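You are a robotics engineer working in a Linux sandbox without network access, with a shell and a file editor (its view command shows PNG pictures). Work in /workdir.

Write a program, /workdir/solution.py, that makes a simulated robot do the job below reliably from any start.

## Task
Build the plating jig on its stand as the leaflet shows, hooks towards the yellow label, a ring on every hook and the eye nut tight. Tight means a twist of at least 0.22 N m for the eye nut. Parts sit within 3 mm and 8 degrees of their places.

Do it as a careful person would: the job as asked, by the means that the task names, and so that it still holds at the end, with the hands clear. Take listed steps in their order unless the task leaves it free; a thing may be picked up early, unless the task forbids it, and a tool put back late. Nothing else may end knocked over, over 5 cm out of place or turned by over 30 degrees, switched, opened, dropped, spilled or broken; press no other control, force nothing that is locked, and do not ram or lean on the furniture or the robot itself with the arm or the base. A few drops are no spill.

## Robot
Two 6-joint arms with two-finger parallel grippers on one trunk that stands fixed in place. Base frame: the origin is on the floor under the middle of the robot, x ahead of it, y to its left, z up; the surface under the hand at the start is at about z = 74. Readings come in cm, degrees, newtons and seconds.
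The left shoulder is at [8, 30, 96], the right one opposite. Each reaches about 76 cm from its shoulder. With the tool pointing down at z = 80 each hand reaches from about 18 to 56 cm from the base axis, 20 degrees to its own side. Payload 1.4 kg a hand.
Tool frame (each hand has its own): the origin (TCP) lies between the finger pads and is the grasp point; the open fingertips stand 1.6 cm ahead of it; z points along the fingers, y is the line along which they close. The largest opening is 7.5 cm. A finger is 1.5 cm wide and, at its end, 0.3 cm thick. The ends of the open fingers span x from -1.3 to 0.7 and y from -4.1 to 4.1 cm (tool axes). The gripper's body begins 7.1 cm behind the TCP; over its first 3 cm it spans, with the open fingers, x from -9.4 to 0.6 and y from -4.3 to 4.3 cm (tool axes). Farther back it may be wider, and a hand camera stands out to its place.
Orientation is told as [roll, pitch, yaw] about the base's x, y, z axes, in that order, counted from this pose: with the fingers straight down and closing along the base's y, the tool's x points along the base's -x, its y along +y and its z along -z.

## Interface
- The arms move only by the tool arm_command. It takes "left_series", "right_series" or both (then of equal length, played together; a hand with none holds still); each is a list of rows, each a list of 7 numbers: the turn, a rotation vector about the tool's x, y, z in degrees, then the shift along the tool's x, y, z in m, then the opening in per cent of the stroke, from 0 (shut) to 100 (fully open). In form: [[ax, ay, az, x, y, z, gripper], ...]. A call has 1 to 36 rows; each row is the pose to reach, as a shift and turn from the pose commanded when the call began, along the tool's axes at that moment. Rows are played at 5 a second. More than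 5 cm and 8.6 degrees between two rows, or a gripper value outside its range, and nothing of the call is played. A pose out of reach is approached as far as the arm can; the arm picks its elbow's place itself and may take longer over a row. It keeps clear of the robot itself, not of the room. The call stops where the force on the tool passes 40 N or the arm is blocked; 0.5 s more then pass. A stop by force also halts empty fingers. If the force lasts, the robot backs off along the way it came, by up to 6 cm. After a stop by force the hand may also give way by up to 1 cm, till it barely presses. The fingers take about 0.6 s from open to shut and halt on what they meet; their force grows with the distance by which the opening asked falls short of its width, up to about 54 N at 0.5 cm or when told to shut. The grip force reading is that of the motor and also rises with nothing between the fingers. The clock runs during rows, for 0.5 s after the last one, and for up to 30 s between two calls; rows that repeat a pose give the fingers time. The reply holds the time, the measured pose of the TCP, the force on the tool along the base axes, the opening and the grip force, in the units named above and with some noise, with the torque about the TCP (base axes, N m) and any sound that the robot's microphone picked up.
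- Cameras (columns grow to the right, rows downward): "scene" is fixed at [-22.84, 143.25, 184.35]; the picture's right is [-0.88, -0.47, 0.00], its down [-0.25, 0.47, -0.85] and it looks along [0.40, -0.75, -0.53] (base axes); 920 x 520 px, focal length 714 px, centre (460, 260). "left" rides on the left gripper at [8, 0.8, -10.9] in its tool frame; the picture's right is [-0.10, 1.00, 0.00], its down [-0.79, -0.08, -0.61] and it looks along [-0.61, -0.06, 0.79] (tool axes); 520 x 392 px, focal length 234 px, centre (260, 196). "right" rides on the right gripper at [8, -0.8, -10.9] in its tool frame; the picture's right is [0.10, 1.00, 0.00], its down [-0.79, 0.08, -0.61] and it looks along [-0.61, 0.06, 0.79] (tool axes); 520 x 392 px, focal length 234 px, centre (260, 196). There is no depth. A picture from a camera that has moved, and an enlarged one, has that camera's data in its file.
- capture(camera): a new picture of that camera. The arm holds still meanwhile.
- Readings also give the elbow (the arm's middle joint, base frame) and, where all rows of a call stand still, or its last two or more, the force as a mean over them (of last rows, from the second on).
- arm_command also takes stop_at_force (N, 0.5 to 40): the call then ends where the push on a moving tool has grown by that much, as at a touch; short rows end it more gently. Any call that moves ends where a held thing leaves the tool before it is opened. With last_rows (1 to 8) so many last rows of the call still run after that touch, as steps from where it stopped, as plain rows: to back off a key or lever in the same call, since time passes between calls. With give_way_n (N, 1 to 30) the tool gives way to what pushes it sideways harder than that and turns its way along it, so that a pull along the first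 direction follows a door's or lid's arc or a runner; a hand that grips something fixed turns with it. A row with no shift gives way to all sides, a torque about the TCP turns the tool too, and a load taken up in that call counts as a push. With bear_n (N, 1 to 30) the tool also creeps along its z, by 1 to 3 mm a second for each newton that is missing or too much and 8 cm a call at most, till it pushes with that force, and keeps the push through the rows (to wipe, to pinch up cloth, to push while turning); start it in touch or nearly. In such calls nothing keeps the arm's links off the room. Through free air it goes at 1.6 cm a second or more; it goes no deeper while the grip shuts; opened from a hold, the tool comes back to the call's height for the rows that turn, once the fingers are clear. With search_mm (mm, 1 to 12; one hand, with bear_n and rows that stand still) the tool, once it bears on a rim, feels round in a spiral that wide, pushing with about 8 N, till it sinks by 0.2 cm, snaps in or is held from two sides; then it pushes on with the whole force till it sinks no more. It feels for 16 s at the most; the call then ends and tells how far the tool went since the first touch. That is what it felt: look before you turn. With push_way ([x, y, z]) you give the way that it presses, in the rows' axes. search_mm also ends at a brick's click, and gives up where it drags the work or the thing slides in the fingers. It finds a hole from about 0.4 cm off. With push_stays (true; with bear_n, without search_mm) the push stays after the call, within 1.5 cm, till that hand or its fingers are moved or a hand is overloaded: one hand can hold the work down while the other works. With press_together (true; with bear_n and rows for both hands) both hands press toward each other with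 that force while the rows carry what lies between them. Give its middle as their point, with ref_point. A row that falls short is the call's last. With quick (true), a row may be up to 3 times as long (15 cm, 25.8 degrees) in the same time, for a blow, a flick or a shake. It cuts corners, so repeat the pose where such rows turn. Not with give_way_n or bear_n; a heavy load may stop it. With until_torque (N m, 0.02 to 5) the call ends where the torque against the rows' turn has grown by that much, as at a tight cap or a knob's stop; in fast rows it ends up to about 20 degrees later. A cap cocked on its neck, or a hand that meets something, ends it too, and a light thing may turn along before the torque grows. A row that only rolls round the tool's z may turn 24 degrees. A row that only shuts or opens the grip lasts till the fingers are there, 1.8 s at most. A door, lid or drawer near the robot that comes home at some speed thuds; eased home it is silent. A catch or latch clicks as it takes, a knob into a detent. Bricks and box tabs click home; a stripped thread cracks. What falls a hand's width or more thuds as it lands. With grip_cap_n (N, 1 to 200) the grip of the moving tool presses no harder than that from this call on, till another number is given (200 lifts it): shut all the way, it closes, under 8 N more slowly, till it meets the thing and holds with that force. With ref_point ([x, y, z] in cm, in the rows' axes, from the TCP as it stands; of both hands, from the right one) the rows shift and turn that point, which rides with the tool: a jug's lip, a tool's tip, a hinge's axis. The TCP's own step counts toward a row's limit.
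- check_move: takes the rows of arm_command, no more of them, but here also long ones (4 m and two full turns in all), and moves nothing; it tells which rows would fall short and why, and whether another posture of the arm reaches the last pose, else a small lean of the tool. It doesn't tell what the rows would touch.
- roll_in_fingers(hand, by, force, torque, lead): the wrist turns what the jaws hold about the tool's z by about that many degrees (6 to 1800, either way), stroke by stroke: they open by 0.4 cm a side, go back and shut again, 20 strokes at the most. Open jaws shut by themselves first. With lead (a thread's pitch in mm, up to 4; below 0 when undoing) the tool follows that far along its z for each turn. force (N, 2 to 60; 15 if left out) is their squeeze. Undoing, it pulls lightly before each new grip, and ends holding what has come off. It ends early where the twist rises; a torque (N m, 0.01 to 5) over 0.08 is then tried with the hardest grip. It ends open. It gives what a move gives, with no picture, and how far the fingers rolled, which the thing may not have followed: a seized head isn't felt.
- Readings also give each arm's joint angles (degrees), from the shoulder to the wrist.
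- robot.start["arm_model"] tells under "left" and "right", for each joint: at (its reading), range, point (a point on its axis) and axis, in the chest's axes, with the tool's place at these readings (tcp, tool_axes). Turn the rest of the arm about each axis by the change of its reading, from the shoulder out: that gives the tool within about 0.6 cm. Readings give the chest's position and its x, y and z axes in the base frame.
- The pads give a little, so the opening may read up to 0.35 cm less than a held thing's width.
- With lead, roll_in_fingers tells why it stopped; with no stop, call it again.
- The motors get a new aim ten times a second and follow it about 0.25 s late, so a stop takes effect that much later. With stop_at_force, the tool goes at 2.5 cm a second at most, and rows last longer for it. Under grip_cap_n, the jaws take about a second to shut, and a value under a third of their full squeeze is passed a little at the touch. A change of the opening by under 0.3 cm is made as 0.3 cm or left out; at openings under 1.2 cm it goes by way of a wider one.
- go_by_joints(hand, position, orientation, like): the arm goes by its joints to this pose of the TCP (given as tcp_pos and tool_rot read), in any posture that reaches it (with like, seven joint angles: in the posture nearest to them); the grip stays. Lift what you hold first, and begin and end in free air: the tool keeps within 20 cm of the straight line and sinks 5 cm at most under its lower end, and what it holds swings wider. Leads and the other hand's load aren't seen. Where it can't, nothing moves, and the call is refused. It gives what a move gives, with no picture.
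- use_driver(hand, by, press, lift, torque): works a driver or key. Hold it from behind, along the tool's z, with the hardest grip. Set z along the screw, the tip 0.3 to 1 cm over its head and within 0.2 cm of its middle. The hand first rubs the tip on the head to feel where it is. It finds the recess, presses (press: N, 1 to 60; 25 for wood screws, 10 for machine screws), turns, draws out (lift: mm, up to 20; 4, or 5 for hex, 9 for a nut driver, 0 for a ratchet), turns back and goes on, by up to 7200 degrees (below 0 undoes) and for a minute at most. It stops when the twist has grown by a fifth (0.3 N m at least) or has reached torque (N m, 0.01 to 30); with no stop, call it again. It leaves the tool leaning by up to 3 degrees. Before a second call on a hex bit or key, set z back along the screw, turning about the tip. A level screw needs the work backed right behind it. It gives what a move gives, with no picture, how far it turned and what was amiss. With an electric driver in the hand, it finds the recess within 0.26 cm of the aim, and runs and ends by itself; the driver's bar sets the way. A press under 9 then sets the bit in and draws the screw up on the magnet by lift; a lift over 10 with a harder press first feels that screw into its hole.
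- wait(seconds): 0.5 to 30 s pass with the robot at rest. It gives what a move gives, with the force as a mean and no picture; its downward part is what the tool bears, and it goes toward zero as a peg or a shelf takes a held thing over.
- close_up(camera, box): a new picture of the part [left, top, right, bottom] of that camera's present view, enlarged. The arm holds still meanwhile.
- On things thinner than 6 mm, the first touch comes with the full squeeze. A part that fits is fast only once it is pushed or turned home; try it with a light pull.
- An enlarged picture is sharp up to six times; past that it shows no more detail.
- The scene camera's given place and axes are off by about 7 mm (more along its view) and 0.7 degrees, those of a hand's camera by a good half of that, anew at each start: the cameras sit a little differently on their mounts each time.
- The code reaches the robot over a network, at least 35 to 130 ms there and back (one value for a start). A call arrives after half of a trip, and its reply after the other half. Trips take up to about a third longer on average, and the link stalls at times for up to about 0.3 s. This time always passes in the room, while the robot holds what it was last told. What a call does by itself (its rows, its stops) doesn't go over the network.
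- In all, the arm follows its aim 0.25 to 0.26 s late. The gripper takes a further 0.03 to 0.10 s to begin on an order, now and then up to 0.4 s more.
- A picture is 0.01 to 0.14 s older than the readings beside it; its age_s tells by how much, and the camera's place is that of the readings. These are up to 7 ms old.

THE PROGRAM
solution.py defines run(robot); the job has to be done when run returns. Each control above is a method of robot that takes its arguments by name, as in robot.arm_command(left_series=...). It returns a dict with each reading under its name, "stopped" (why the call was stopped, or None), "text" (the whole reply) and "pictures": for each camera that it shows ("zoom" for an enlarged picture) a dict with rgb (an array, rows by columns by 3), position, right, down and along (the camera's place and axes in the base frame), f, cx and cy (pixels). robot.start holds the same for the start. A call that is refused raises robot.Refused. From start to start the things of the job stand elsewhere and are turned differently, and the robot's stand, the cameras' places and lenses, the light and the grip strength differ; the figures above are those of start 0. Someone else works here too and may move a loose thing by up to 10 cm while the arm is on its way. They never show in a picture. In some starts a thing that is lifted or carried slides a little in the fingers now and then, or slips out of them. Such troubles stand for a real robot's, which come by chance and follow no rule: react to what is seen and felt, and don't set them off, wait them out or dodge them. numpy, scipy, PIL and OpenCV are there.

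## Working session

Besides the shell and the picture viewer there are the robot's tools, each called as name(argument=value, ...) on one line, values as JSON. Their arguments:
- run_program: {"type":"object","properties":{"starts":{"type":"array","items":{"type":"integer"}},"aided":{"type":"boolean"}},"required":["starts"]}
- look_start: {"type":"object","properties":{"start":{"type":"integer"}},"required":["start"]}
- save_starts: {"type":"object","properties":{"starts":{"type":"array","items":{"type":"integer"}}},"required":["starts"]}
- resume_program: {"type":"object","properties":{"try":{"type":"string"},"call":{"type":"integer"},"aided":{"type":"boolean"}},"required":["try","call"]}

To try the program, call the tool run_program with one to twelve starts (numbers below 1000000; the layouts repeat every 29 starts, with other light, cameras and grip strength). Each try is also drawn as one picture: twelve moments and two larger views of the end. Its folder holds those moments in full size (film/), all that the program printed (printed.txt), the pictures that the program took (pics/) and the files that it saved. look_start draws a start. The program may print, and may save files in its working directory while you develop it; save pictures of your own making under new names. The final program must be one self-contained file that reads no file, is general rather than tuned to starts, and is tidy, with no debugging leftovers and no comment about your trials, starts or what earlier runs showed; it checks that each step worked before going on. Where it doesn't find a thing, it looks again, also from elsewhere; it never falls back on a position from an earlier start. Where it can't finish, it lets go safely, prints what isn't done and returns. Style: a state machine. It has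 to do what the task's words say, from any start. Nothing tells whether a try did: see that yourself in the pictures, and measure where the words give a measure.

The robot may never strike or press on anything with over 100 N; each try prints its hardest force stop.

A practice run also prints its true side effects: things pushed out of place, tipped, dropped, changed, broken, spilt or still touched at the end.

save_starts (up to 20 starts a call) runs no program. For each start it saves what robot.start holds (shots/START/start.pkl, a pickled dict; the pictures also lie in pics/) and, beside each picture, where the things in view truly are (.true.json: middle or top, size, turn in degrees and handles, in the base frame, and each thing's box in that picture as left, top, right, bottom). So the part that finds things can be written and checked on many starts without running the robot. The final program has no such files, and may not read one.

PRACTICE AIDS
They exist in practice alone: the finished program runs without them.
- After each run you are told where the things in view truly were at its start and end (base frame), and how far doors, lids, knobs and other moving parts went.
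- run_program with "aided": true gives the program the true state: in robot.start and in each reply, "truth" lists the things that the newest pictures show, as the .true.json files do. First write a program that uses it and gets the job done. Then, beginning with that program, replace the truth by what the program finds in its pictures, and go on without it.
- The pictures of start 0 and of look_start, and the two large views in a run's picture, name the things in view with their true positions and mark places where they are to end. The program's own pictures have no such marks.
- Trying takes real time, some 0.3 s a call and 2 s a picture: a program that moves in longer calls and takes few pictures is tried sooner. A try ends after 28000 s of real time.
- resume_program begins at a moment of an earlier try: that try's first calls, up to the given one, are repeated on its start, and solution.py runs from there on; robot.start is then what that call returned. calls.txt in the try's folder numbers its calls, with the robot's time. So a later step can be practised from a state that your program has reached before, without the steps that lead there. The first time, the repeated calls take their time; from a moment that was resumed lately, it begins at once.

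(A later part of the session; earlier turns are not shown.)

```bash
cd /workdir; python -c "
import pickle,numpy as np,glob
np.set_printoptions(precision=2,suppress=True,linewidth=200,floatmode='fixed')
S=np.array([1,1,-1,1,1,1.])
for t,a,r,tt,f in pickle.load(open(sorted(glob.glob('runs/*/l.pkl'))[-1],'rb')): print(t[:2],'%.1f'%a[0],r*S)
"
```

```text
r 3.0 [2.74 1.84 1.82 1.87 1.93 1.91]
r -3.0 [-2.73 -1.35 -1.43 -1.28 -1.88 -1.90]
up -3.0 [-2.77 -1.40 -1.50 -1.49 -2.24 -2.18]
up -2.8 [-2.75 -1.35 -1.58 -1.52 -2.22 -2.17]
up -2.6 [-2.57 -1.42 -1.73 -1.70 -2.24 -2.18]
up -2.4 [-2.60 -1.45 -1.86 -1.79 -2.29 -2.14]
up -2.2 [-2.44 -1.37 -1.70 -1.62 -2.13 -2.12]
up -2.0 [-2.43 -1.38 -1.70 -1.62 -2.12 -2.11]
up -1.8 [-2.27 -1.35 -1.72 -1.67 -2.09 -2.02]
up -1.6 [-2.21 -1.34 -1.75 -1.71 -2.12 -2.04]
up -1.4 [-1.89 -1.29 -1.65 -1.66 -2.11 -2.04]
up -1.2 [-1.65 -1.37 -1.77 -1.70 -1.89 -1.96]
up -1.0 [-1.48 -1.35 -1.77 -1.73 -1.86 -1.81]
up -0.8 [-1.32 -1.33 -1.68 -1.67 -1.74 -1.67]
up -0.6 [-0.95 -1.30 -1.64 -1.49 -1.24 -1.43]
up -0.4 [-0.89 -1.23 -1.39 -1.21 -1.13 -1.24]
up -0.2 [-0.89 -1.24 -1.31 -1.02 -1.25 -1.19]
up 0.0 [-0.57 -1.01 -1.28 -1.04 -0.93 -0.81]
up 0.2 [-0.42 -0.92 -1.28 -1.05 -0.84 -0.62]
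up 0.4 [-0.01 -0.63 -0.97 -0.83 -0.24 -0.56]
up 0.6 [ 0.07 -0.55 -0.99 -0.85 -0.12 -0.35]
up 0.8 [ 0.18 -0.10 -0.19  0.01 -0.21 -0.36]
up 1.0 [ 0.45  0.02 -0.09  0.16 -0.10  0.18]
ho 1.0 [ 0.50  0.03 -0.05  0.18  0.00  0.31]
ho 1.0 [0.51 0.05 0.01 0.22 0.02 0.32]
ho 1.0 [ 0.53  0.03 -0.04  0.10  0.03  0.33]
do 1.0 [ 0.53  0.05 -0.03  0.08  0.03  0.33]
do 0.8 [ 0.53  0.05 -0.01  0.10  0.03  0.33]
do 0.6 [ 0.47  0.05  0.04  0.15 -0.10  0.24]
do 0.4 [ 0.34  0.02  0.04  0.19 -0.12  0.23]
do 0.2 [ 0.18  0.05  0.11  0.22 -0.18  0.19]
do 0.0 [ 0.18  0.03  0.10  0.24 -0.10  0.25]
do -0.2 [ 0.12 -0.01  0.02  0.09 -0.23  0.16]
do -0.4 [ 0.02 -0.02 -0.00  0.09 -0.22  0.16]
do -0.6 [-0.34  0.01  0.12  0.19 -0.28  0.13]
do -0.8 [-0.41 -0.00  0.10  0.18 -0.20 -0.02]
do -1.0 [-0.65  0.01  0.06  0.15 -0.30 -0.16]
do -1.2 [-0.75 -0.11 -0.05 -0.05 -0.28 -0.21]
do -1.4 [-1.10 -0.14 -0.35 -0.30 -0.55 -0.52]
do -1.6 [-1.32 -0.13 -0.31 -0.26 -0.89 -0.75]
do -1.8 [-1.48 -0.09 -0.28 -0.26 -1.03 -0.84]
do -2.0 [-1.80 -0.42 -1.14 -0.86 -1.41 -1.29]
ju 2.0 [1.81 0.77 0.95 0.51 0.58 0.77]
ho 2.0 [1.92 0.87 0.92 1.06 1.20 1.35]
ju -2.0 [-1.71 -0.04 -0.58  0.06 -0.32 -0.59]
ho -2.0 [-1.89 -0.39 -0.72 -0.59 -1.04 -1.17]
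ju 0.0 [-0.33 -0.26 -0.64 -0.55 -0.75 -0.92]
ho 0.0 [-0.30 -0.24 -0.60 -0.53 -0.83 -0.90]
ju 1.5 [ 1.23  0.24 -0.11 -0.00  0.36  0.56]
ho 1.5 [ 1.27  0.32 -0.04  0.17  0.81  0.87]
ju -1.0 [-0.78  0.28  0.04  0.24  0.03 -0.01]
ho -1.0 [-0.84  0.26 -0.15  0.09 -0.12 -0.38]
ju 2.0 [1.75 0.67 0.72 0.78 0.79 0.86]
ho 2.0 [1.86 0.79 0.76 1.09 1.27 1.27]
ju 2.3 [1.92 0.92 0.85 1.13 1.48 1.42]
ho 2.3 [1.92 0.94 0.85 1.12 1.48 1.42]
ju 2.6 [2.14 1.42 1.20 1.57 1.68 1.79]
ho 2.6 [2.14 1.48 1.34 1.74 1.66 1.85]
ju 2.7 [2.17 1.50 1.38 1.77 1.76 1.93]
ho 2.7 [2.19 1.46 1.29 1.61 1.78 1.94]
r 2.5 [2.19 1.50 1.40 1.69 1.78 1.94]
di 0.0 [-0.14  1.22  0.67  0.90  0.51  0.52]
r 2.5 [2.02 1.34 0.79 1.05 1.16 1.48]
di 0.0 [-0.15  1.01  0.31  0.46  0.27  0.28]
r -2.5 [-2.42 -0.84 -0.92 -0.81 -1.55 -1.60]
di 0.0 [-0.11 -0.59 -0.80 -0.61 -0.54 -0.57]
r -2.5 [-2.48 -0.72 -1.21 -1.11 -1.69 -1.64]
di 0.0 [-0.01 -0.12 -0.26 -0.45 -0.21 -0.35]
r 2.5 [2.38 1.51 0.93 1.02 1.77 1.63]
di 0.0 [-0.04  1.24  0.63  0.74  0.70  0.52]
r 2.5 [2.22 1.31 0.78 0.87 1.44 1.53]
di 0.0 [-0.15  0.99  0.28  0.45  0.25  0.34]
```

```bash
cd /workdir && ls && wc -l src/*.py dev/*.py && cat mk.sh && cat src/a_head.py src/b_shapes.py
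```

```text
dev
mk.sh
mont.py
pics
runs
shots
solution.py
src
start0
v
  155 src/a_head.py
  202 src/b_shapes.py
  344 src/c_vision.py
  177 src/d_hand.py
  331 src/e_bench.py
   61 dev/ba.py
   40 dev/base.py
   18 dev/e1.py
   37 dev/e2.py
   19 dev/e3.py
   44 dev/hooks.py
   49 dev/kin.py
   35 dev/shapes0.py
   58 dev/t1.py
  105 dev/vis.py
   23 dev/x1.py
   16 dev/x2.py
 1714 total
#!/bin/bash
cd /workdir; cat src/*.py "$@" > solution.py; python -c "import ast;ast.parse(open('solution.py').read())"
"""Builds the plating jig: tubes, hook bars, rings, washer and eye nut, in the leaflet's order.

One Kalman filter holds the arms' calibration, the cameras' mounts and the pose of every thing; it is fed by
fitting the things' outlines to pictures. A sampling planner picks hand, grasp and path for each part, and a
state machine takes each part from "find" to "check". Lengths are in cm, angles in degrees unless noted.
"""
import math

import cv2
import numpy as np
from scipy.sparse.csgraph import shortest_path
from scipy.spatial import ConvexHull
from scipy.spatial.distance import cdist

TABLE = 74.0
SIDES = {"left": 1.0, "right": -1.0}
RANDOM = np.random.default_rng(0)


class Trouble(Exception):
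    """A step did not work out; the state machine decides what comes next."""


# ---------------------------------------------------------------- poses

def unit(v):
    v = np.asarray(v, float)
    return v / (np.linalg.norm(v, axis=-1, keepdims=True) + 1e-12)


def rotation(vector):
    """Rotation matrix of a rotation vector in radians."""
    return cv2.Rodrigues(np.asarray(vector, float))[0]


def rotation_vector(R):
    axis = np.array([R[2, 1] - R[1, 2], R[0, 2] - R[2, 0], R[1, 0] - R[0, 1]]) / 2
    sine, cosine = np.linalg.norm(axis), (np.trace(R) - 1) / 2
    if sine < 1e-6:
        return axis if cosine > 0 else cv2.Rodrigues(np.ascontiguousarray(R))[0].ravel()
    return axis * math.atan2(sine, cosine) / sine


def turn(axis, degrees):
    """Pose (or stack of poses) turned about the x, y or z axis."""
    a = np.radians(np.asarray(degrees, float))
    T = np.zeros(a.shape + (4, 4))
    k = "xyz".index(axis)
    i, j = (k + 1) % 3, (k + 2) % 3
    T[..., k, k] = T[..., 3, 3] = 1
    T[..., i, i] = T[..., j, j] = np.cos(a)
    T[..., j, i] = np.sin(a)
    T[..., i, j] = -np.sin(a)
    return T


def shift(x=0.0, y=0.0, z=0.0):
    """Pose (or stack of poses) shifted from the origin."""
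    p = np.stack(np.broadcast_arrays(x, y, z), -1)
    T = np.tile(np.eye(4), p.shape[:-1] + (1, 1))
    T[..., :3, 3] = p
    return T


def pose(R, p):
    T = np.eye(4)
    T[:3, :3], T[:3, 3] = R, p
    return T


def inverse(T):
    return np.linalg.inv(T)


def carry(T, points):
    """Points of a frame, seen from its parent."""
    return np.asarray(points, float) @ np.swapaxes(T[..., :3, :3], -1, -2) + (
        T[:3, 3] if T.ndim == 2 else T[..., None, :3, 3])


def nudge(step):
    """Pose of a small step: three shifts and a rotation vector in radians."""
    return pose(rotation(step[3:]), step[:3])


def step_of(T):
    return np.r_[T[:3, 3], rotation_vector(T[:3, :3])]


def apart(A, B):
    """Distance and angle between two poses."""
    step = step_of(inverse(A) @ B)
    return np.linalg.norm(step[:3]), math.degrees(np.linalg.norm(step[3:]))


def spread(*sigmas):
    """Covariance of a pose from standard deviations: (shift, angle) or three shifts and three angles."""
    s = np.repeat(np.array(sigmas, float), 6 // len(sigmas))
    return np.diag(np.r_[s[:3], np.radians(s[3:])] ** 2)


def ramp(x, low, high):
    return np.clip((x - low) / (high - low), 0, 1)


DOWN = turn("y", 180)


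def pointing(azimuth, pitch, roll=0.0):
    """Tool orientation: fingers raised by pitch from straight down, towards the azimuth."""
    return turn("z", azimuth) @ turn("y", -np.asarray(pitch)) @ DOWN @ turn("z", roll)


# ---------------------------------------------------------------- the arms' kinematics

LIMITS = np.array([[-148, 173], [-88, 118], [2, 175], [-88, 88], [2, 178], [-118, 118]], float)
UPPER_ARM, FOREARM, FOREARM_RISE, WRIST, HAND, HAND_OFFSET, SHOULDER = 26.4, 24.5, 6.0, 7.4, 16.63, 4.4, 2.0
JOINT_AXES = (2, 1, 1, 1, 0, 2)


def links(sign, q):
    """Frames of the six joints and of the tool, from the arm's base; sign is 1 on the left."""
    q = np.asarray(q, float)
    base = turn("z", -sign * q[..., 0])
    shoulder = base @ shift(SHOULDER) @ turn("y", q[..., 1])
    elbow = shoulder @ shift(z=UPPER_ARM) @ turn("y", q[..., 2] - 90)
    wrist = elbow @ shift(FOREARM, 0, FOREARM_RISE) @ turn("y", q[..., 3] - 90)
    swing = wrist @ shift(z=-WRIST) @ turn("x", sign * (q[..., 4] - 90))
    roll = swing @ turn("z", sign * q[..., 5])
    return base, shoulder, elbow, wrist, swing, roll, roll @ shift(-HAND_OFFSET, 0, -HAND) @ DOWN


def joints_for(sign, T):
    """Joint angles for tool poses in the arm's base, and how many degrees they have to spare."""
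    R = T[..., :3, :3]
    V = T[..., :3, 3] - R @ [HAND_OFFSET, 0, HAND]
    azimuth = np.degrees(np.arctan2(V[..., 1], V[..., 0]))
    level = turn("z", -azimuth)[..., :3, :3] @ R
    pitch = np.arctan2(-level[..., 0, 2], -level[..., 2, 2])
    swing = np.degrees(np.arcsin(np.clip(level[..., 1, 2], -1, 1)))
    out = np.hypot(V[..., 0], V[..., 1]) - SHOULDER + WRIST * np.sin(pitch)
    up = V[..., 2] + WRIST * np.cos(pitch)
    fore = math.hypot(FOREARM, FOREARM_RISE)
    cosine = (out ** 2 + up ** 2 - UPPER_ARM ** 2 - fore ** 2) / (2 * UPPER_ARM * fore)
    bend = np.arccos(np.clip(cosine, -1, 1))
    shoulder = np.degrees(np.arctan2(out, up) - np.arctan2(fore * np.sin(bend), UPPER_ARM + fore * np.cos(bend)))
    elbow = np.degrees(bend + math.atan2(FOREARM_RISE, FOREARM))
    wrist = (np.degrees(pitch) - shoulder - elbow) % 360 - 180
    rest = (turn("x", -swing) @ turn("y", -np.degrees(pitch)))[..., :3, :3] @ level @ DOWN[:3, :3]
    roll = np.degrees(np.arctan2(rest[..., 1, 0], rest[..., 0, 0]))
    q = np.stack([-sign * azimuth, shoulder, elbow, wrist, 90 + sign * swing, sign * roll], -1)
    spare = np.minimum(q - LIMITS[:, 0], LIMITS[:, 1] - q)
    spare[..., 2] = np.minimum(spare[..., 2], (np.degrees(bend) - 14) / 2 - 100 * np.maximum(cosine - 1, 0))
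    spare[..., 4] -= 8
    return q, spare.min(-1)


# ---------------------------------------------------------------- shapes of the things

def block(xs, ys, zs):
    return np.array([[x, y, z] for x in xs for y in ys for z in zs], float)


def circle(radius, count, z=0.0):
    a = np.arange(count) * 2 * math.pi / count
    return np.c_[radius * np.cos(a), radius * np.sin(a), np.full(count, z)]


def drum(radius, low, high, count=32):
    return np.vstack([circle(radius, count, low), circle(radius, count, high)])


def upright_circle(radius, z=0.0):
    return circle(radius, 48)[:, [2, 0, 1]] + [0, 0, z]


def rounded_triangle(side, radius):
    """Centre line of a triangle in the y-z plane, apex up, about its centroid."""
    points = []
    for corner in (90, 210, 330):
        centre = side / math.sqrt(3) * np.array([math.cos(math.radians(corner)), math.sin(math.radians(corner))])
        arc = np.radians(corner + np.linspace(-60, 60, 5))
        points += list(centre + radius * np.c_[np.cos(arc), np.sin(arc)])
        ahead = np.array([math.cos(math.radians(corner + 150)), math.sin(math.radians(corner + 150))])
        points += list(points[-1] + np.arange(1, 12)[:, None] / 12 * side * ahead)
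    return np.c_[np.zeros(len(points)), points]


class Shape:
    """Painted convex pieces and at most one closed wire.

    slim is half the width of its thinnest telling part; rough is how far its outline may be misjudged.
    """

    def __init__(self, pieces=(), wire=None, slim=0.5, rough=0.02):
        self.pieces, self.wire, self.slim, self.rough = pieces, wire, slim, rough
        self.paints = np.array([paint for _, paint in pieces] + ([wire[2]] if wire else []))
        self.planes, self.first = np.zeros((0, 4)), []
        self.ends, self.faces, self.owner = np.zeros((0, 2, 3)), np.zeros((0, 2, 4)), np.zeros(0, int)
        for index, (points, _) in enumerate(pieces):
            hull = ConvexHull(points)
            self.first.append(len(self.planes))
            self.planes = np.vstack([self.planes, np.unique(hull.equations.round(5) + 0.0, axis=0)])
            creases = [(np.delete(corners, k), [face, other])
                       for face, (corners, others) in enumerate(zip(hull.simplices, hull.neighbors))
                       for k, other in enumerate(others)
                       if other > face and hull.equations[face, :3] @ hull.equations[other, :3] < 0.9999]
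            self.ends = np.vstack([self.ends, [points[corners] for corners, _ in creases]])
            self.faces = np.vstack([self.faces, [hull.equations[pair] for _, pair in creases]])
            self.owner = np.r_[self.owner, [index] * len(creases)]
        self.boxes = np.array([[points.min(0), points.max(0)] for points, _ in pieces]
                              + ([[wire[0].min(0) - wire[1], wire[0].max(0) + wire[1]]] if wire else []))
        self.corners = block(*np.array([self.boxes[:, 0].min(0), self.boxes[:, 1].max(0)]).T)
        self.middle = self.corners.mean(0)
        self.radius = np.linalg.norm(self.corners[0] - self.middle)

    def depths(self, eye, rays):
        """How far along each ray each part is met; infinite for a miss."""
        found = []
        if self.first:
            slope = rays @ self.planes[:, :3].T
            t = -(self.planes[:, :3] @ eye + self.planes[:, 3]) / np.where(np.abs(slope) < 1e-9, 1e-9, slope)
            enter = np.maximum.reduceat(np.where(slope < 0, t, -np.inf), self.first, 1)
            leave = np.minimum.reduceat(np.where(slope >= 0, t, np.inf), self.first, 1)
            found.append(np.where((enter < leave) & (enter > 0), enter, np.inf))
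        if self.wire:
            line, length = self.wire[0] - eye, np.linalg.norm(rays, axis=1, keepdims=True)
            along = rays / length @ line.T
            hit = ((line ** 2).sum(1) - along ** 2 < self.wire[1] ** 2) & (along > 0)
            found.append(np.where(hit, along, np.inf).min(1, keepdims=True) / length)
        return np.hstack(found)

    def distance(self, points):
        """Distance of points from the shape, never overstated; negative inside."""
        beyond = np.maximum(self.boxes[:, 0] - points[:, None], points[:, None] - self.boxes[:, 1])
        distance = np.linalg.norm(np.maximum(beyond, 0), axis=2) + np.minimum(beyond.max(2), 0)
        if self.first:
            faces = np.maximum.reduceat(points @ self.planes[:, :3].T + self.planes[:, 3], self.first, 1)
            distance[:, :len(self.first)] = np.maximum(distance[:, :len(self.first)], faces)
        if self.wire:
            distance[:, -1] = cdist(points, self.wire[0]).min(1) - self.wire[1]
        return distance.min(1)

    def rim(self, eye):
        """The outline as seen from the eye: its segments, their outward directions and their parts."""
        facing = self.faces[..., :3] @ eye + self.faces[..., 3] > 0
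        on_rim = facing[:, 0] != facing[:, 1]
        ends, outward, owner = self.ends[on_rim], self.faces[on_rim, :, :3].sum(1), self.owner[on_rim]
        if self.wire:
            line = np.stack([self.wire[0], np.roll(self.wire[0], 1, 0)], 1)
            across = unit(np.cross(line[:, 1] - line[:, 0], line[:, 0] - eye))
            for side in (across, -across):
                ends = np.vstack([ends, line + self.wire[1] * side[:, None]])
                outward, owner = np.vstack([outward, side]), np.r_[owner, [len(self.first)] * len(line)]
        return ends, outward, owner


PLATE_TOP, POST_TOP, STUD_FOOT, STUD_TOP = 1.4, 23.8, 24.2, 26.0
TUBE_LENGTH, HUB_HEIGHT, WASHER_HEIGHT, EYE_CENTRE = 6.0, 1.6, 0.5, 3.55
HOOK_PLACES = (-12.0, -4.0, 4.0, 12.0)
HOOK_PROFILE = ((-0.5, 1.0), (-1.59, 1.0), (-2.18, 0.4), (-2.88, 0.4), (-3.68, 1.28))
DIP_X, DIP_Z = -2.53, 0.4
SLOT_PITCH, ROW_PITCH, RACK_FLOOR = 4.2, 7.8, 0.9


def bar_pieces():
    section = [(x * a, 0.74 + z * b) for x, z in ((0.52, 0.54), (0.45, 0.61)) for a in (1, -1) for b in (1, -1)]
    pieces = [(block((-1.4, 1.4), (-1.4, 1.4), (0, HUB_HEIGHT)), "green")]
    pieces += [(np.array([(x, sign * y, z) for x, z in section for y in (1.4, 13.0)]), "green") for sign in (1, -1)]
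    for place in HOOK_PLACES:
        for stretch in zip(HOOK_PROFILE, HOOK_PROFILE[1:]):
            corners = [(x, place + y, z - down) for x, z in stretch for y in (-0.28, 0.28) for down in (0, 0.27)]
            pieces.append((np.array(corners), "mirror"))
    return pieces


def rack_pieces():
    pieces = [(block((-8.6, 8.6), (-11.9, 11.9), (0, RACK_FLOOR)), "wood")]
    for slot in (np.arange(4) - 1.5) * SLOT_PITCH:
        pieces += [(block((slot + side * 0.35, slot + side * 0.85), (-11.4, 11.4), (RACK_FLOOR, 2.1)), "wood")
                   for side in (1, -1)]
    return pieces


def hand_shape(opening):
    """Fingers and gripper body in the tool's frame."""
    pieces = [(block((-9.4, 0.6), (-4.5, 4.5), (-9.0, -7.1)), "gripper"),
              (drum(3.0, -19.0, -9.0, 8) - [HAND_OFFSET, 0, 0], "gripper")]
    stations = ((1.6, -0.55, 0.0, 0.22), (-1.5, -3.3, 0.0, 0.72), (-5.7, -7.0, 0.35, 2.7))
    for sign in (1, -1):
        for pair, paint in ((stations[:2], "finger"), (stations[1:], "gripper")):
            pieces.append((np.array([(x, sign * (opening / 2 + y), z) for z, back, inner, outer in pair
                                     for x in (back, 0.62) for y in (inner, outer)]), paint))
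        pieces.append((block((-9.4, 0.62), sign * (opening / 2 + np.array([0.35, 2.7])), (-7.1, -5.7)), "gripper"))
    return Shape(pieces, slim=0.6)


SHAPES = {
    "stand": Shape([(block((-6, 6), (-8.5, 8.5), (0, PLATE_TOP)), "grey"),
                    (np.vstack([block((-0.6, 0.6), (-0.6, 0.6), (PLATE_TOP, POST_TOP)),
                                block((-0.4, 0.4), (-0.4, 0.4), (STUD_FOOT,))]), "copper"),
                    (np.vstack([drum(0.36, STUD_FOOT, STUD_TOP - 0.2, 16), circle(0.31, 16, STUD_TOP)]), "copper")],
                   slim=0.6),
    "rack": Shape(rack_pieces()),
    "leaflet": Shape([(carry(turn("y", 30), block((0, 0.2), (-21, 21), (0, 30.7))), "paper")], slim=3.0, rough=0.3),
    "tube": Shape([(drum(1.4, -TUBE_LENGTH / 2, TUBE_LENGTH / 2), "yellow")], slim=1.0),
    "bar": Shape(bar_pieces(), slim=0.5),
    "washer": Shape([(drum(1.4, -WASHER_HEIGHT / 2, WASHER_HEIGHT / 2), "copper")], slim=0.4),
    "nut": Shape([(drum(1.2, 0, 1.4), "copper")]
                 + [(block((-0.25, 0.25), (0.58 * sign, 1.12 * sign), (1.4, 2.4)), "copper") for sign in (1, -1)],
                 wire=(upright_circle(1.35, EYE_CENTRE), 0.35, "copper"), slim=0.35),
    "large ring": Shape(wire=(upright_circle(2.23), 0.22, "steel"), slim=0.2, rough=0.05),
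    "triangle ring": Shape(wire=(rounded_triangle(3.5, 0.45), 0.2, "steel"), slim=0.2, rough=0.05),
    "small ring": Shape(wire=(upright_circle(1.55), 0.2, "brass"), slim=0.2, rough=0.04),
}
RING_KINDS = ("large ring", "triangle ring", "small ring")
RING_SLOTS = [(kind, shift((slot - 1.5) * SLOT_PITCH, (1 - row) * ROW_PITCH, RACK_FLOOR - SHAPES[kind].corners[0, 2]))
              for row, kind in enumerate(RING_KINDS) for slot in range(4)]
LINK_SHAPES = {1: Shape([(block((-3, 3), (-3.3, 3.3), (-3, UPPER_ARM + 3)), "robot")]),
               2: Shape([(block((-3, FOREARM + 3), (-3.3, 3.3), (0, FOREARM_RISE + 3)), "robot")]),
               3: Shape([(block((-3, 7), (-3.3, 3.3), (-WRIST - 3, 3)), "robot")])}
CHEST = Shape([(block((-20, 9), (-45, 45), (-16, -5)), "robot")])


def hand_balls(opening, sign):
    """Balls that fill the hand, in the tool's frame: centre, radius and extra room wanted."""
    rows = ((1.45, (-0.45, 0.45), 0.12, 0.17, 0), (0.7, (-1.1, -0.35, 0.38), 0.18, 0.22, 0),
            (-0.3, (-1.9, -0.8, 0.3), 0.27, 0.3, 0), (-1.5, (-2.9, -1.3, 0.25), 0.37, 0.4, 0.1),
            (-3.0, (-4.0, -2.0, -0.1), 0.8, 0.7, 0.1), (-4.7, (-5.2, -2.8, -0.4), 1.25, 1.0, 0.2),
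            (-6.4, (-8.2, -5.4, -2.8, -0.5), 1.5, 1.2, 0.2))
    balls = [(x, side * (opening / 2 + y), z, radius, room)
             for z, xs, y, radius, room in rows for x in xs for side in (1, -1)]
    balls += [(x, y, -8.05, 1.1, 0.2) for x in (-8.5, -5.8, -3.0, -0.4) for y in (-3.5, -1.75, 0, 1.75, 3.5)]
    balls += [(-HAND_OFFSET, 0, -11.5, 3.3, 0.5), (-HAND_OFFSET, 0, -HAND, 3.8, 0.8), (2, 0, -12, 0.9, 0.3),
              (5, 0, -12, 0.9, 0.3), (8.8, 0.8 * sign, -11.9, 1.7, 0.2)]
    return np.array(balls)


ARM_BALLS = {1: np.array([(0, 0, z, 4.2, 1.0) for z in (14, 20, UPPER_ARM)]),
             2: np.array([(x, 0, FOREARM_RISE, 3.8, 1.0) for x in (4, 9, 14, 19, FOREARM)]),
             3: np.array([(4, 0, -WRIST, 3.3, 1.0)])}


def load_balls(kind):
    """Balls that fill a carried thing, in its own frame."""
    if kind == "bar":
        balls = [(0, y, 0.75, 0.7) for y in np.linspace(-12.4, 12.4, 19)] + [(0, 0, 0.8, 0.8)]
        balls += [(x, y, 0.7, 0.65) for y in HOOK_PLACES for x in (-1.8, -3.1)]
    elif kind == "tube":
        balls = [(0, 0, z, 1.4) for z in (-1.6, 0, 1.6)]
    elif kind == "nut":
        balls = [(0, 0, 1.2, 1.2), (0, 0, EYE_CENTRE, 1.7)]
    elif kind == "washer":
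        balls = [(*point, 0.25) for point in circle(1.15, 8)]
    else:
        balls = [(*point, SHAPES[kind].wire[1]) for point in SHAPES[kind].wire[0][::3]]
    return np.c_[balls, np.zeros(len(balls))]
```

```bash
cd /workdir && cat src/c_vision.py
```

```text
# ---------------------------------------------------------------- pictures

WOOD = np.array([0.21, 0.33, 5.05])
PAINTS = {
    "green": lambda red, warm, light: ramp(-red, 0.05, 0.35),
    "yellow": lambda red, warm, light: ramp(warm - 1.5 * red, 0.25, 0.6) * ramp(red, -0.1, 0),
    "copper": lambda red, warm, light: ramp(red, 0.29, 0.43) * ramp(warm - 1.5 * red, 0.35, 0.15),
    "grey": lambda red, warm, light: ramp(warm, 0.25, 0.1) * ramp(red, -0.25, -0.12),
    "finger": lambda red, warm, light: ramp(warm, 0.3, 0.15) * ramp(light, 4.9, 4.4),
    "paper": lambda red, warm, light: ramp(warm, 0.22, 0.12) * ramp(red, -0.12, -0.05) * ramp(light, 4.9, 5.15),
    "steel": lambda red, warm, light: ramp(warm + red, 0.6, 0.3) * ramp(red, -0.25, -0.12),
    "brass": lambda red, warm, light: ramp(warm, 0.55, 0.85),
    "table": lambda red, warm, light: ramp(abs(red - 0.22), 0.16, 0.1) * ramp(abs(warm - 0.38), 0.24, 0.16),
}


class View:
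    """One picture, with the frame of its camera and the camera's colour cast."""

    def __init__(self, picture, frame, cast):
        self.rgb, self.frame, self.cast = picture["rgb"].astype(np.float32), frame, cast
        self.focal, self.centre = picture["f"], np.array([picture["cx"], picture["cy"]])
        self.size = np.array(self.rgb.shape[1::-1])
        self.maps = {}
        self.refresh()

    def refresh(self):
        self.camera = self.frame.world()
        self.eye = self.camera[:3, 3]

    def local(self, points):
        return (points - self.eye) @ self.camera[:3, :3]

    def project(self, points):
        local = self.local(points)
        return self.centre + self.focal * local[..., :2] / np.maximum(local[..., 2:], 0.5)

    def rays(self, pixels):
        flat = (pixels - self.centre) / self.focal
        return np.concatenate([flat, np.ones(flat.shape[:-1] + (1,))], -1) @ self.camera[:3, :3].T

    def on_level(self, pixels, z):
        rays = self.rays(pixels)
        return self.eye + rays * (z - self.eye[2]) / np.minimum(rays[..., 2:], -1e-3)

    def inside(self, pixels, border=4):
        return np.all((pixels > border) & (pixels < self.size - border), -1)

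    def colour(self, rgb):
        """Redness, warmth and lightness, with the camera's cast taken out."""
        r, g, b = np.moveaxis(np.log(rgb + 6), -1, 0)
        return r - g - self.cast[0], g - b - self.cast[1], (r + g + b) / 3 - self.cast[2]

    def paint_map(self, paint, blur=0):
        if (paint, blur) not in self.maps:
            if blur:
                self.maps[paint, blur] = cv2.GaussianBlur(self.paint_map(paint), (0, 0), blur / 2)
            else:
                self.maps[paint, blur] = PAINTS[paint](*self.colour(self.rgb)).astype(np.float32)
        return self.maps[paint, blur]

    def slopes(self, points, normals, origin):
        """How the points move along their normals in the picture, per step of their thing about the origin."""
        local = self.local(points)
        gradient = np.c_[normals, -(normals * local[:, :2]).sum(1) / local[:, 2]] * self.focal / local[:, 2:]
        gradient = gradient @ self.camera[:3, :3].T
        return np.c_[gradient, np.cross(points - origin, gradient)]


def lookup(image, pixels):
    pixels = (pixels - 0.5).astype(np.float32)
    return cv2.remap(image, pixels[..., 0], pixels[..., 1], cv2.INTER_LINEAR, borderMode=cv2.BORDER_REPLICATE)


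def colour_cast(view):
    """How many samples of the table's wood show, and the camera's cast that they give."""
    pixels = view.project(block(np.arange(28, 62.0), np.arange(-25, 60.0), (TABLE,)))
    pixels = pixels[view.inside(pixels)]
    if len(pixels) < 300:
        return 0, view.cast
    red, warm, light = view.colour(lookup(view.rgb, pixels[None])[0])
    wood = (red > 0.08) & (red < 0.5) & (warm > 0.15) & (warm < 0.7) & (light > 4.2)
    if wood.sum() < 200:
        return 0, view.cast
    return wood.sum(), np.median([red[wood], warm[wood], light[wood]], 1) - WOOD + view.cast


def first_hits(view, pixels, shape, T):
    """Depth at which each pixel's ray meets each part of a shape."""
    rays, to_middle = view.rays(pixels), carry(T, shape.middle) - view.eye
    near = np.linalg.norm(np.cross(unit(rays), to_middle), axis=1) < shape.radius
    depths = np.full((len(pixels), len(shape.paints)), np.inf)
    if near.any():
        depths[near] = shape.depths((view.eye - T[:3, 3]) @ T[:3, :3], rays[near] @ T[:3, :3])
    return depths


def outline(view, shape, T, others, gap=6.0):
    """Points of a shape's outline that should show in the picture, their picture normals and their paints."""
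    ends, outward, owner = shape.rim((view.eye - T[:3, 3]) @ T[:3, :3])
    ends, outward = carry(T, ends), outward @ T[:3, :3].T
    pixels = view.project(ends)
    lengths = np.linalg.norm(np.diff(np.clip(pixels, -view.size, 2 * view.size), axis=1)[:, 0], axis=1)
    lengths *= np.isin(shape.paints[owner], list(PAINTS))
    counts = np.diff(np.r_[0, np.round(np.cumsum(np.minimum(lengths / gap, 120)))]).astype(int)
    which = np.repeat(np.arange(len(counts)), counts)
    share = (np.arange(len(which)) - (np.cumsum(counts) - counts)[which] + 0.5) / counts[which]
    along = ends[which, 1] - ends[which, 0]
    points = ends[which, 0] + along * share[:, None]
    shown = view.inside(view.project(points)) & (view.local(points)[:, 2] > 2)
    which, along, points = which[shown], along[shown], points[shown]
    pixels, depth, owner = view.project(points), view.local(points)[:, 2:], owner[which]
    normals = unit(view.project(points + along * 1e-3) - pixels)[:, ::-1] * [-1, 1]
    normals *= np.sign(((view.project(points + 1e-3 * outward[which]) - pixels) * normals).sum(1))[:, None]
    paints, count = shape.paints[owner], len(points)
    probes = np.vstack([pixels - 1.5 * normals, pixels + 3.0 * normals])
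    clear = np.ones(count, bool)
    for index, (other, place) in enumerate([(shape, T)] + others):
        hits = first_hits(view, probes, other, place)
        if index == 0:
            hits[np.arange(count), owner] = np.inf
        alike = np.isfinite(hits[count:]) & (paints[:, None] == other.paints)
        clear &= ~((np.minimum(hits[:count], hits[count:]) < depth - 0.1) | alike).any(1)
    return points[clear], normals[clear], paints[clear]


def find_edges(view, pixels, normals, paints, reach):
    """Where along each normal its paint ends, and how clearly."""
    offsets = np.arange(-reach - 4, reach + 5.0)
    line = pixels[:, None] + offsets[:, None] * normals[:, None]
    tangents = normals[:, None, ::-1] * [-1, 1]
    rgb = sum(lookup(view.rgb, line + k * tangents) for k in (-1, 0, 1)) / 3
    colour, painted = view.colour(rgb), np.zeros(rgb.shape[:2])
    for paint in set(paints):
        painted[paints == paint] = PAINTS[paint](*colour)[paints == paint]

    def mean_at(values, *places):
        return sum(values[:, k:k + 2 * reach + 1] for k in places) / len(places)

    jump = np.linalg.norm(mean_at(rgb, 3) - mean_at(rgb, 5), axis=2)
    score = (mean_at(painted, 1, 2, 3) - mean_at(painted, 5, 6, 7)) * (0.6 + 0.4 * ramp(jump, 0, 60))
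    places, rows = np.arange(-reach, reach + 1), np.arange(len(pixels))
    best = np.argmax(score * (1 - 0.4 * (places / (reach + 1)) ** 2), 1)
    near = rgb[rows[:, None], best[:, None] + np.arange(9)]
    change = np.maximum((-np.diff(near, axis=1) * (near[:, :2] - near[:, 7:]).mean(1)[:, None]).sum(2), 0)
    change[:, [0, -1]] = 0
    change = np.maximum(change - 0.3 * change.max(1, keepdims=True), 0)
    return places[best] + change @ (np.arange(8) - 3.5) / (change.sum(1) + 1e-9), score[rows, best]


def stepped(T, step, origin):
    """T after a step in world axes about the origin."""
    R = rotation(step[3:])
    return pose(R, origin - R @ origin + step[:3]) @ T


def coarse_step(view, shape, T, others, prior):
    """Random search, within the prior, for the step that lays the outline on its paints' borders."""
    origin = T[:3, 3]
    points, normals, paints = outline(view, shape, T, others)
    if len(points) < 8:
        return np.zeros(6)
    picked = RANDOM.permutation(len(points))[:90]
    points, normals, paints = points[picked], normals[picked], paints[picked]
    root = np.linalg.cholesky(prior)
    slopes = view.slopes(points, normals, origin) @ root
    stiffness = slopes.T @ slopes / len(points)
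    doubt = math.sqrt(np.trace(stiffness))
    if doubt < 1.0:
        return np.zeros(6)
    slim = shape.slim * view.focal / np.median(view.local(points)[:, 2])
    scale = max(min(doubt / 1.5, slim), 1.5)
    tries = RANDOM.normal(size=(int(np.clip(400 * doubt / scale, 400, 2000)), 6)) * 1.3
    tries[0] = 0
    for _ in range(4 + int(math.log2(scale))):
        steps = tries @ root.T
        pixels = view.project(points + steps[:, None, :3] + np.cross(steps[:, None, 3:], points - origin))
        score, blur = -0.008 * (tries ** 2).sum(1), 2 ** int(math.log2(scale))
        for paint in set(paints):
            image, k = view.paint_map(paint, blur), paints == paint
            inner, outer = (lookup(image, pixels[:, k] + sign * scale * normals[k]) for sign in (-1, 1))
            score += (inner - outer).sum(1) / len(points)
        best = tries[np.argsort(-score)[:12]]
        jitter = np.linalg.cholesky(np.linalg.inv(3 * np.eye(6) + stiffness / (0.7 * scale) ** 2))
        tries = np.vstack([best, np.repeat(best, 20, 0) + RANDOM.normal(size=(240, 6)) @ jitter.T])
        scale = max(scale * 0.6, 1.5)
    return root @ best[0]


class Fit:
    """A shape's outline fitted to a picture, starting from a pose T with a prior on steps about its origin."""

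    def __init__(self, view, shape, T, others, prior):
        origin, self.quality, self.count, self.surprise = T[:3, 3], 0.0, 0, 0.0
        self.step, self.covariance, self.pose = coarse_step(view, shape, T, others, prior), prior, T
        certainty = np.linalg.inv(prior)
        for reach in (5, 3, 2):
            place = stepped(T, self.step, origin)
            points, normals, paints = outline(view, shape, place, others, 5.0)
            self.count = len(points)
            if self.count < 10:
                return
            offsets, score = find_edges(view, view.project(points), normals, paints, reach)
            slopes = np.c_[view.slopes(points, normals, place[:3, 3]), np.ones(self.count)]
            noise = np.hypot(0.4, shape.rough * view.focal / view.local(points)[:, 2])
            base = np.zeros((7, 7))
            base[:6, :6], base[6, 6] = certainty, 1 / (0.7 * np.median(noise)) ** 2
            change = np.zeros(7)
            for _ in range(4):
                miss = offsets - slopes @ change
                trust = (score > 0.2) / (1 + (miss / np.maximum(0.5 * reach, 1.5 * noise)) ** 2) ** 2
                weights = trust / noise ** 2 * min(1.0, 30 / (trust.sum() + 1e-9))
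                total = base + slopes.T @ (slopes * weights[:, None])
                change = np.linalg.solve(total, slopes.T @ (weights * offsets) - base @ np.r_[self.step, 0])
            self.step = np.r_[self.step[:3] + change[:3],
                              rotation_vector(rotation(change[3:6]) @ rotation(self.step[3:]))]
        self.pose, self.covariance = stepped(T, self.step, origin), np.linalg.inv(total)[:6, :6]
        self.quality = np.mean((score > 0.2) & (np.abs(offsets - slopes @ change) < np.maximum(1.2, 1.5 * noise)))
        self.surprise = self.step @ certainty @ self.step


# ---------------------------------------------------------------- what is believed about the poses

def skew(v):
    return np.array([[0, -v[2], v[1]], [v[2], 0, -v[0]], [-v[1], v[0], 0]])


class Belief:
    """Covariance of the errors of all frames, six numbers each."""

    def __init__(self):
        self.frames, self.covariance = [], np.zeros((0, 0))

    def enrol(self, frame):
        frame.slots = slice(len(self.covariance), len(self.covariance) + 6)
        self.frames.append(frame)
        self.covariance = np.pad(self.covariance, (0, 6))

    def snapshot(self):
        return self.covariance.copy(), [(frame, dict(vars(frame))) for frame in self.frames]

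    def restore(self, snapshot):
        self.covariance, self.frames = snapshot[0], [frame for frame, _ in snapshot[1]]
        for frame, state in snapshot[1]:
            vars(frame).update(state)

    def reset(self, frame, doubt):
        self.covariance[frame.slots] = self.covariance[:, frame.slots] = 0
        self.loosen(frame, doubt)

    def loosen(self, frame, doubt):
        self.covariance[frame.slots, frame.slots] += doubt

    def fade(self, frame, keep, doubt):
        """Lets a frame's offset fade towards zero and its covariance towards the given one."""
        frame.T = nudge(keep * step_of(frame.T))
        self.covariance[frame.slots] *= keep
        self.covariance[:, frame.slots] *= keep
        self.loosen(frame, doubt * (1 - keep ** 2))

    def relative(self, frame, reference, origin):
        """How the errors move a frame against another, about the origin, and the covariance of that."""
        effect = frame.effect(origin) - reference.effect(origin)
        return effect, effect @ self.covariance @ effect.T + spread(0.01, 0.02)

    def absorb(self, frame, camera, fit):
        """Takes in a fit of a frame's pose against a camera."""
        wanted = inverse(camera.world()) @ fit.pose
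        effect, prior = self.relative(frame, camera, frame.world()[:3, 3])
        gain = self.covariance @ effect.T @ np.linalg.inv(prior)
        self.covariance -= gain @ (prior - fit.covariance) @ gain.T
        self.covariance = (self.covariance + self.covariance.T) / 2
        for _ in range(2 if np.linalg.norm(fit.step[3:]) > 0.02 else 1):
            goal, now = camera.world() @ wanted, frame.world()
            errors = gain @ np.r_[goal[:3, 3] - now[:3, 3], rotation_vector(goal[:3, :3] @ now[:3, :3].T)]
            for each in self.frames:
                each.correct(errors[each.slots])


class Frame:
    """An uncertain pose on a parent frame; None is the world."""

    def __init__(self, belief, parent, T, doubt):
        self.belief = belief
        belief.enrol(self)
        self.put(parent, T, doubt)

    def put(self, parent, T, doubt):
        self.parent, self.T = parent, T
        self.belief.reset(self, doubt)

    def world(self):
        return self.T if self.parent is None else self.parent.world() @ self.T

    def correct(self, errors):
        self.T = self.T @ nudge(errors)

    def own_effect(self, origin):
        T = self.world()
        R = T[:3, :3]
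        return np.block([[R, skew(T[:3, 3] - origin) @ R], [np.zeros((3, 3)), R]])

    def effect(self, origin):
        """This frame's step about the origin, in world axes, per error of every frame."""
        effect = np.zeros((6, len(self.belief.covariance))) if self.parent is None else self.parent.effect(origin)
        effect[:, self.slots] = self.own_effect(origin)
        return effect


class Linkage(Frame):
    """An arm from its base to its tool; its errors are the offsets of the joint readings."""

    def __init__(self, belief, base, sign, reading):
        self.sign, self.offsets = sign, np.zeros(6)
        super().__init__(belief, base, np.eye(4), np.diag(np.radians([1.5, 1.0, 1.5, 2.0, 2.5, 3.0]) ** 2))
        self.read(reading)

    def read(self, reading):
        self.reading = reading
        self.links = links(self.sign, reading + self.offsets)
        self.T = self.links[-1]

    def correct(self, errors):
        self.offsets = self.offsets + np.degrees(errors)
        self.read(self.reading)

    def own_effect(self, origin):
        base, senses = self.parent.world(), (-self.sign, 1, 1, 1, self.sign, self.sign)
        columns = []
        for link, axis, sense in zip(self.links, JOINT_AXES, senses):
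            T = base @ link
            columns.append(np.r_[np.cross(T[:3, 3] - origin, T[:3, axis]), T[:3, axis]] * sense)
        return np.array(columns).T


class Thing(Frame):
    def __init__(self, belief, kind, parent, T, doubt):
        self.kind, self.shape, self.done, self.lost, self.last_fit = kind, SHAPES[kind], False, False, None
        super().__init__(belief, parent, T, doubt)

    def middle(self):
        return carry(self.world(), self.shape.middle)
```

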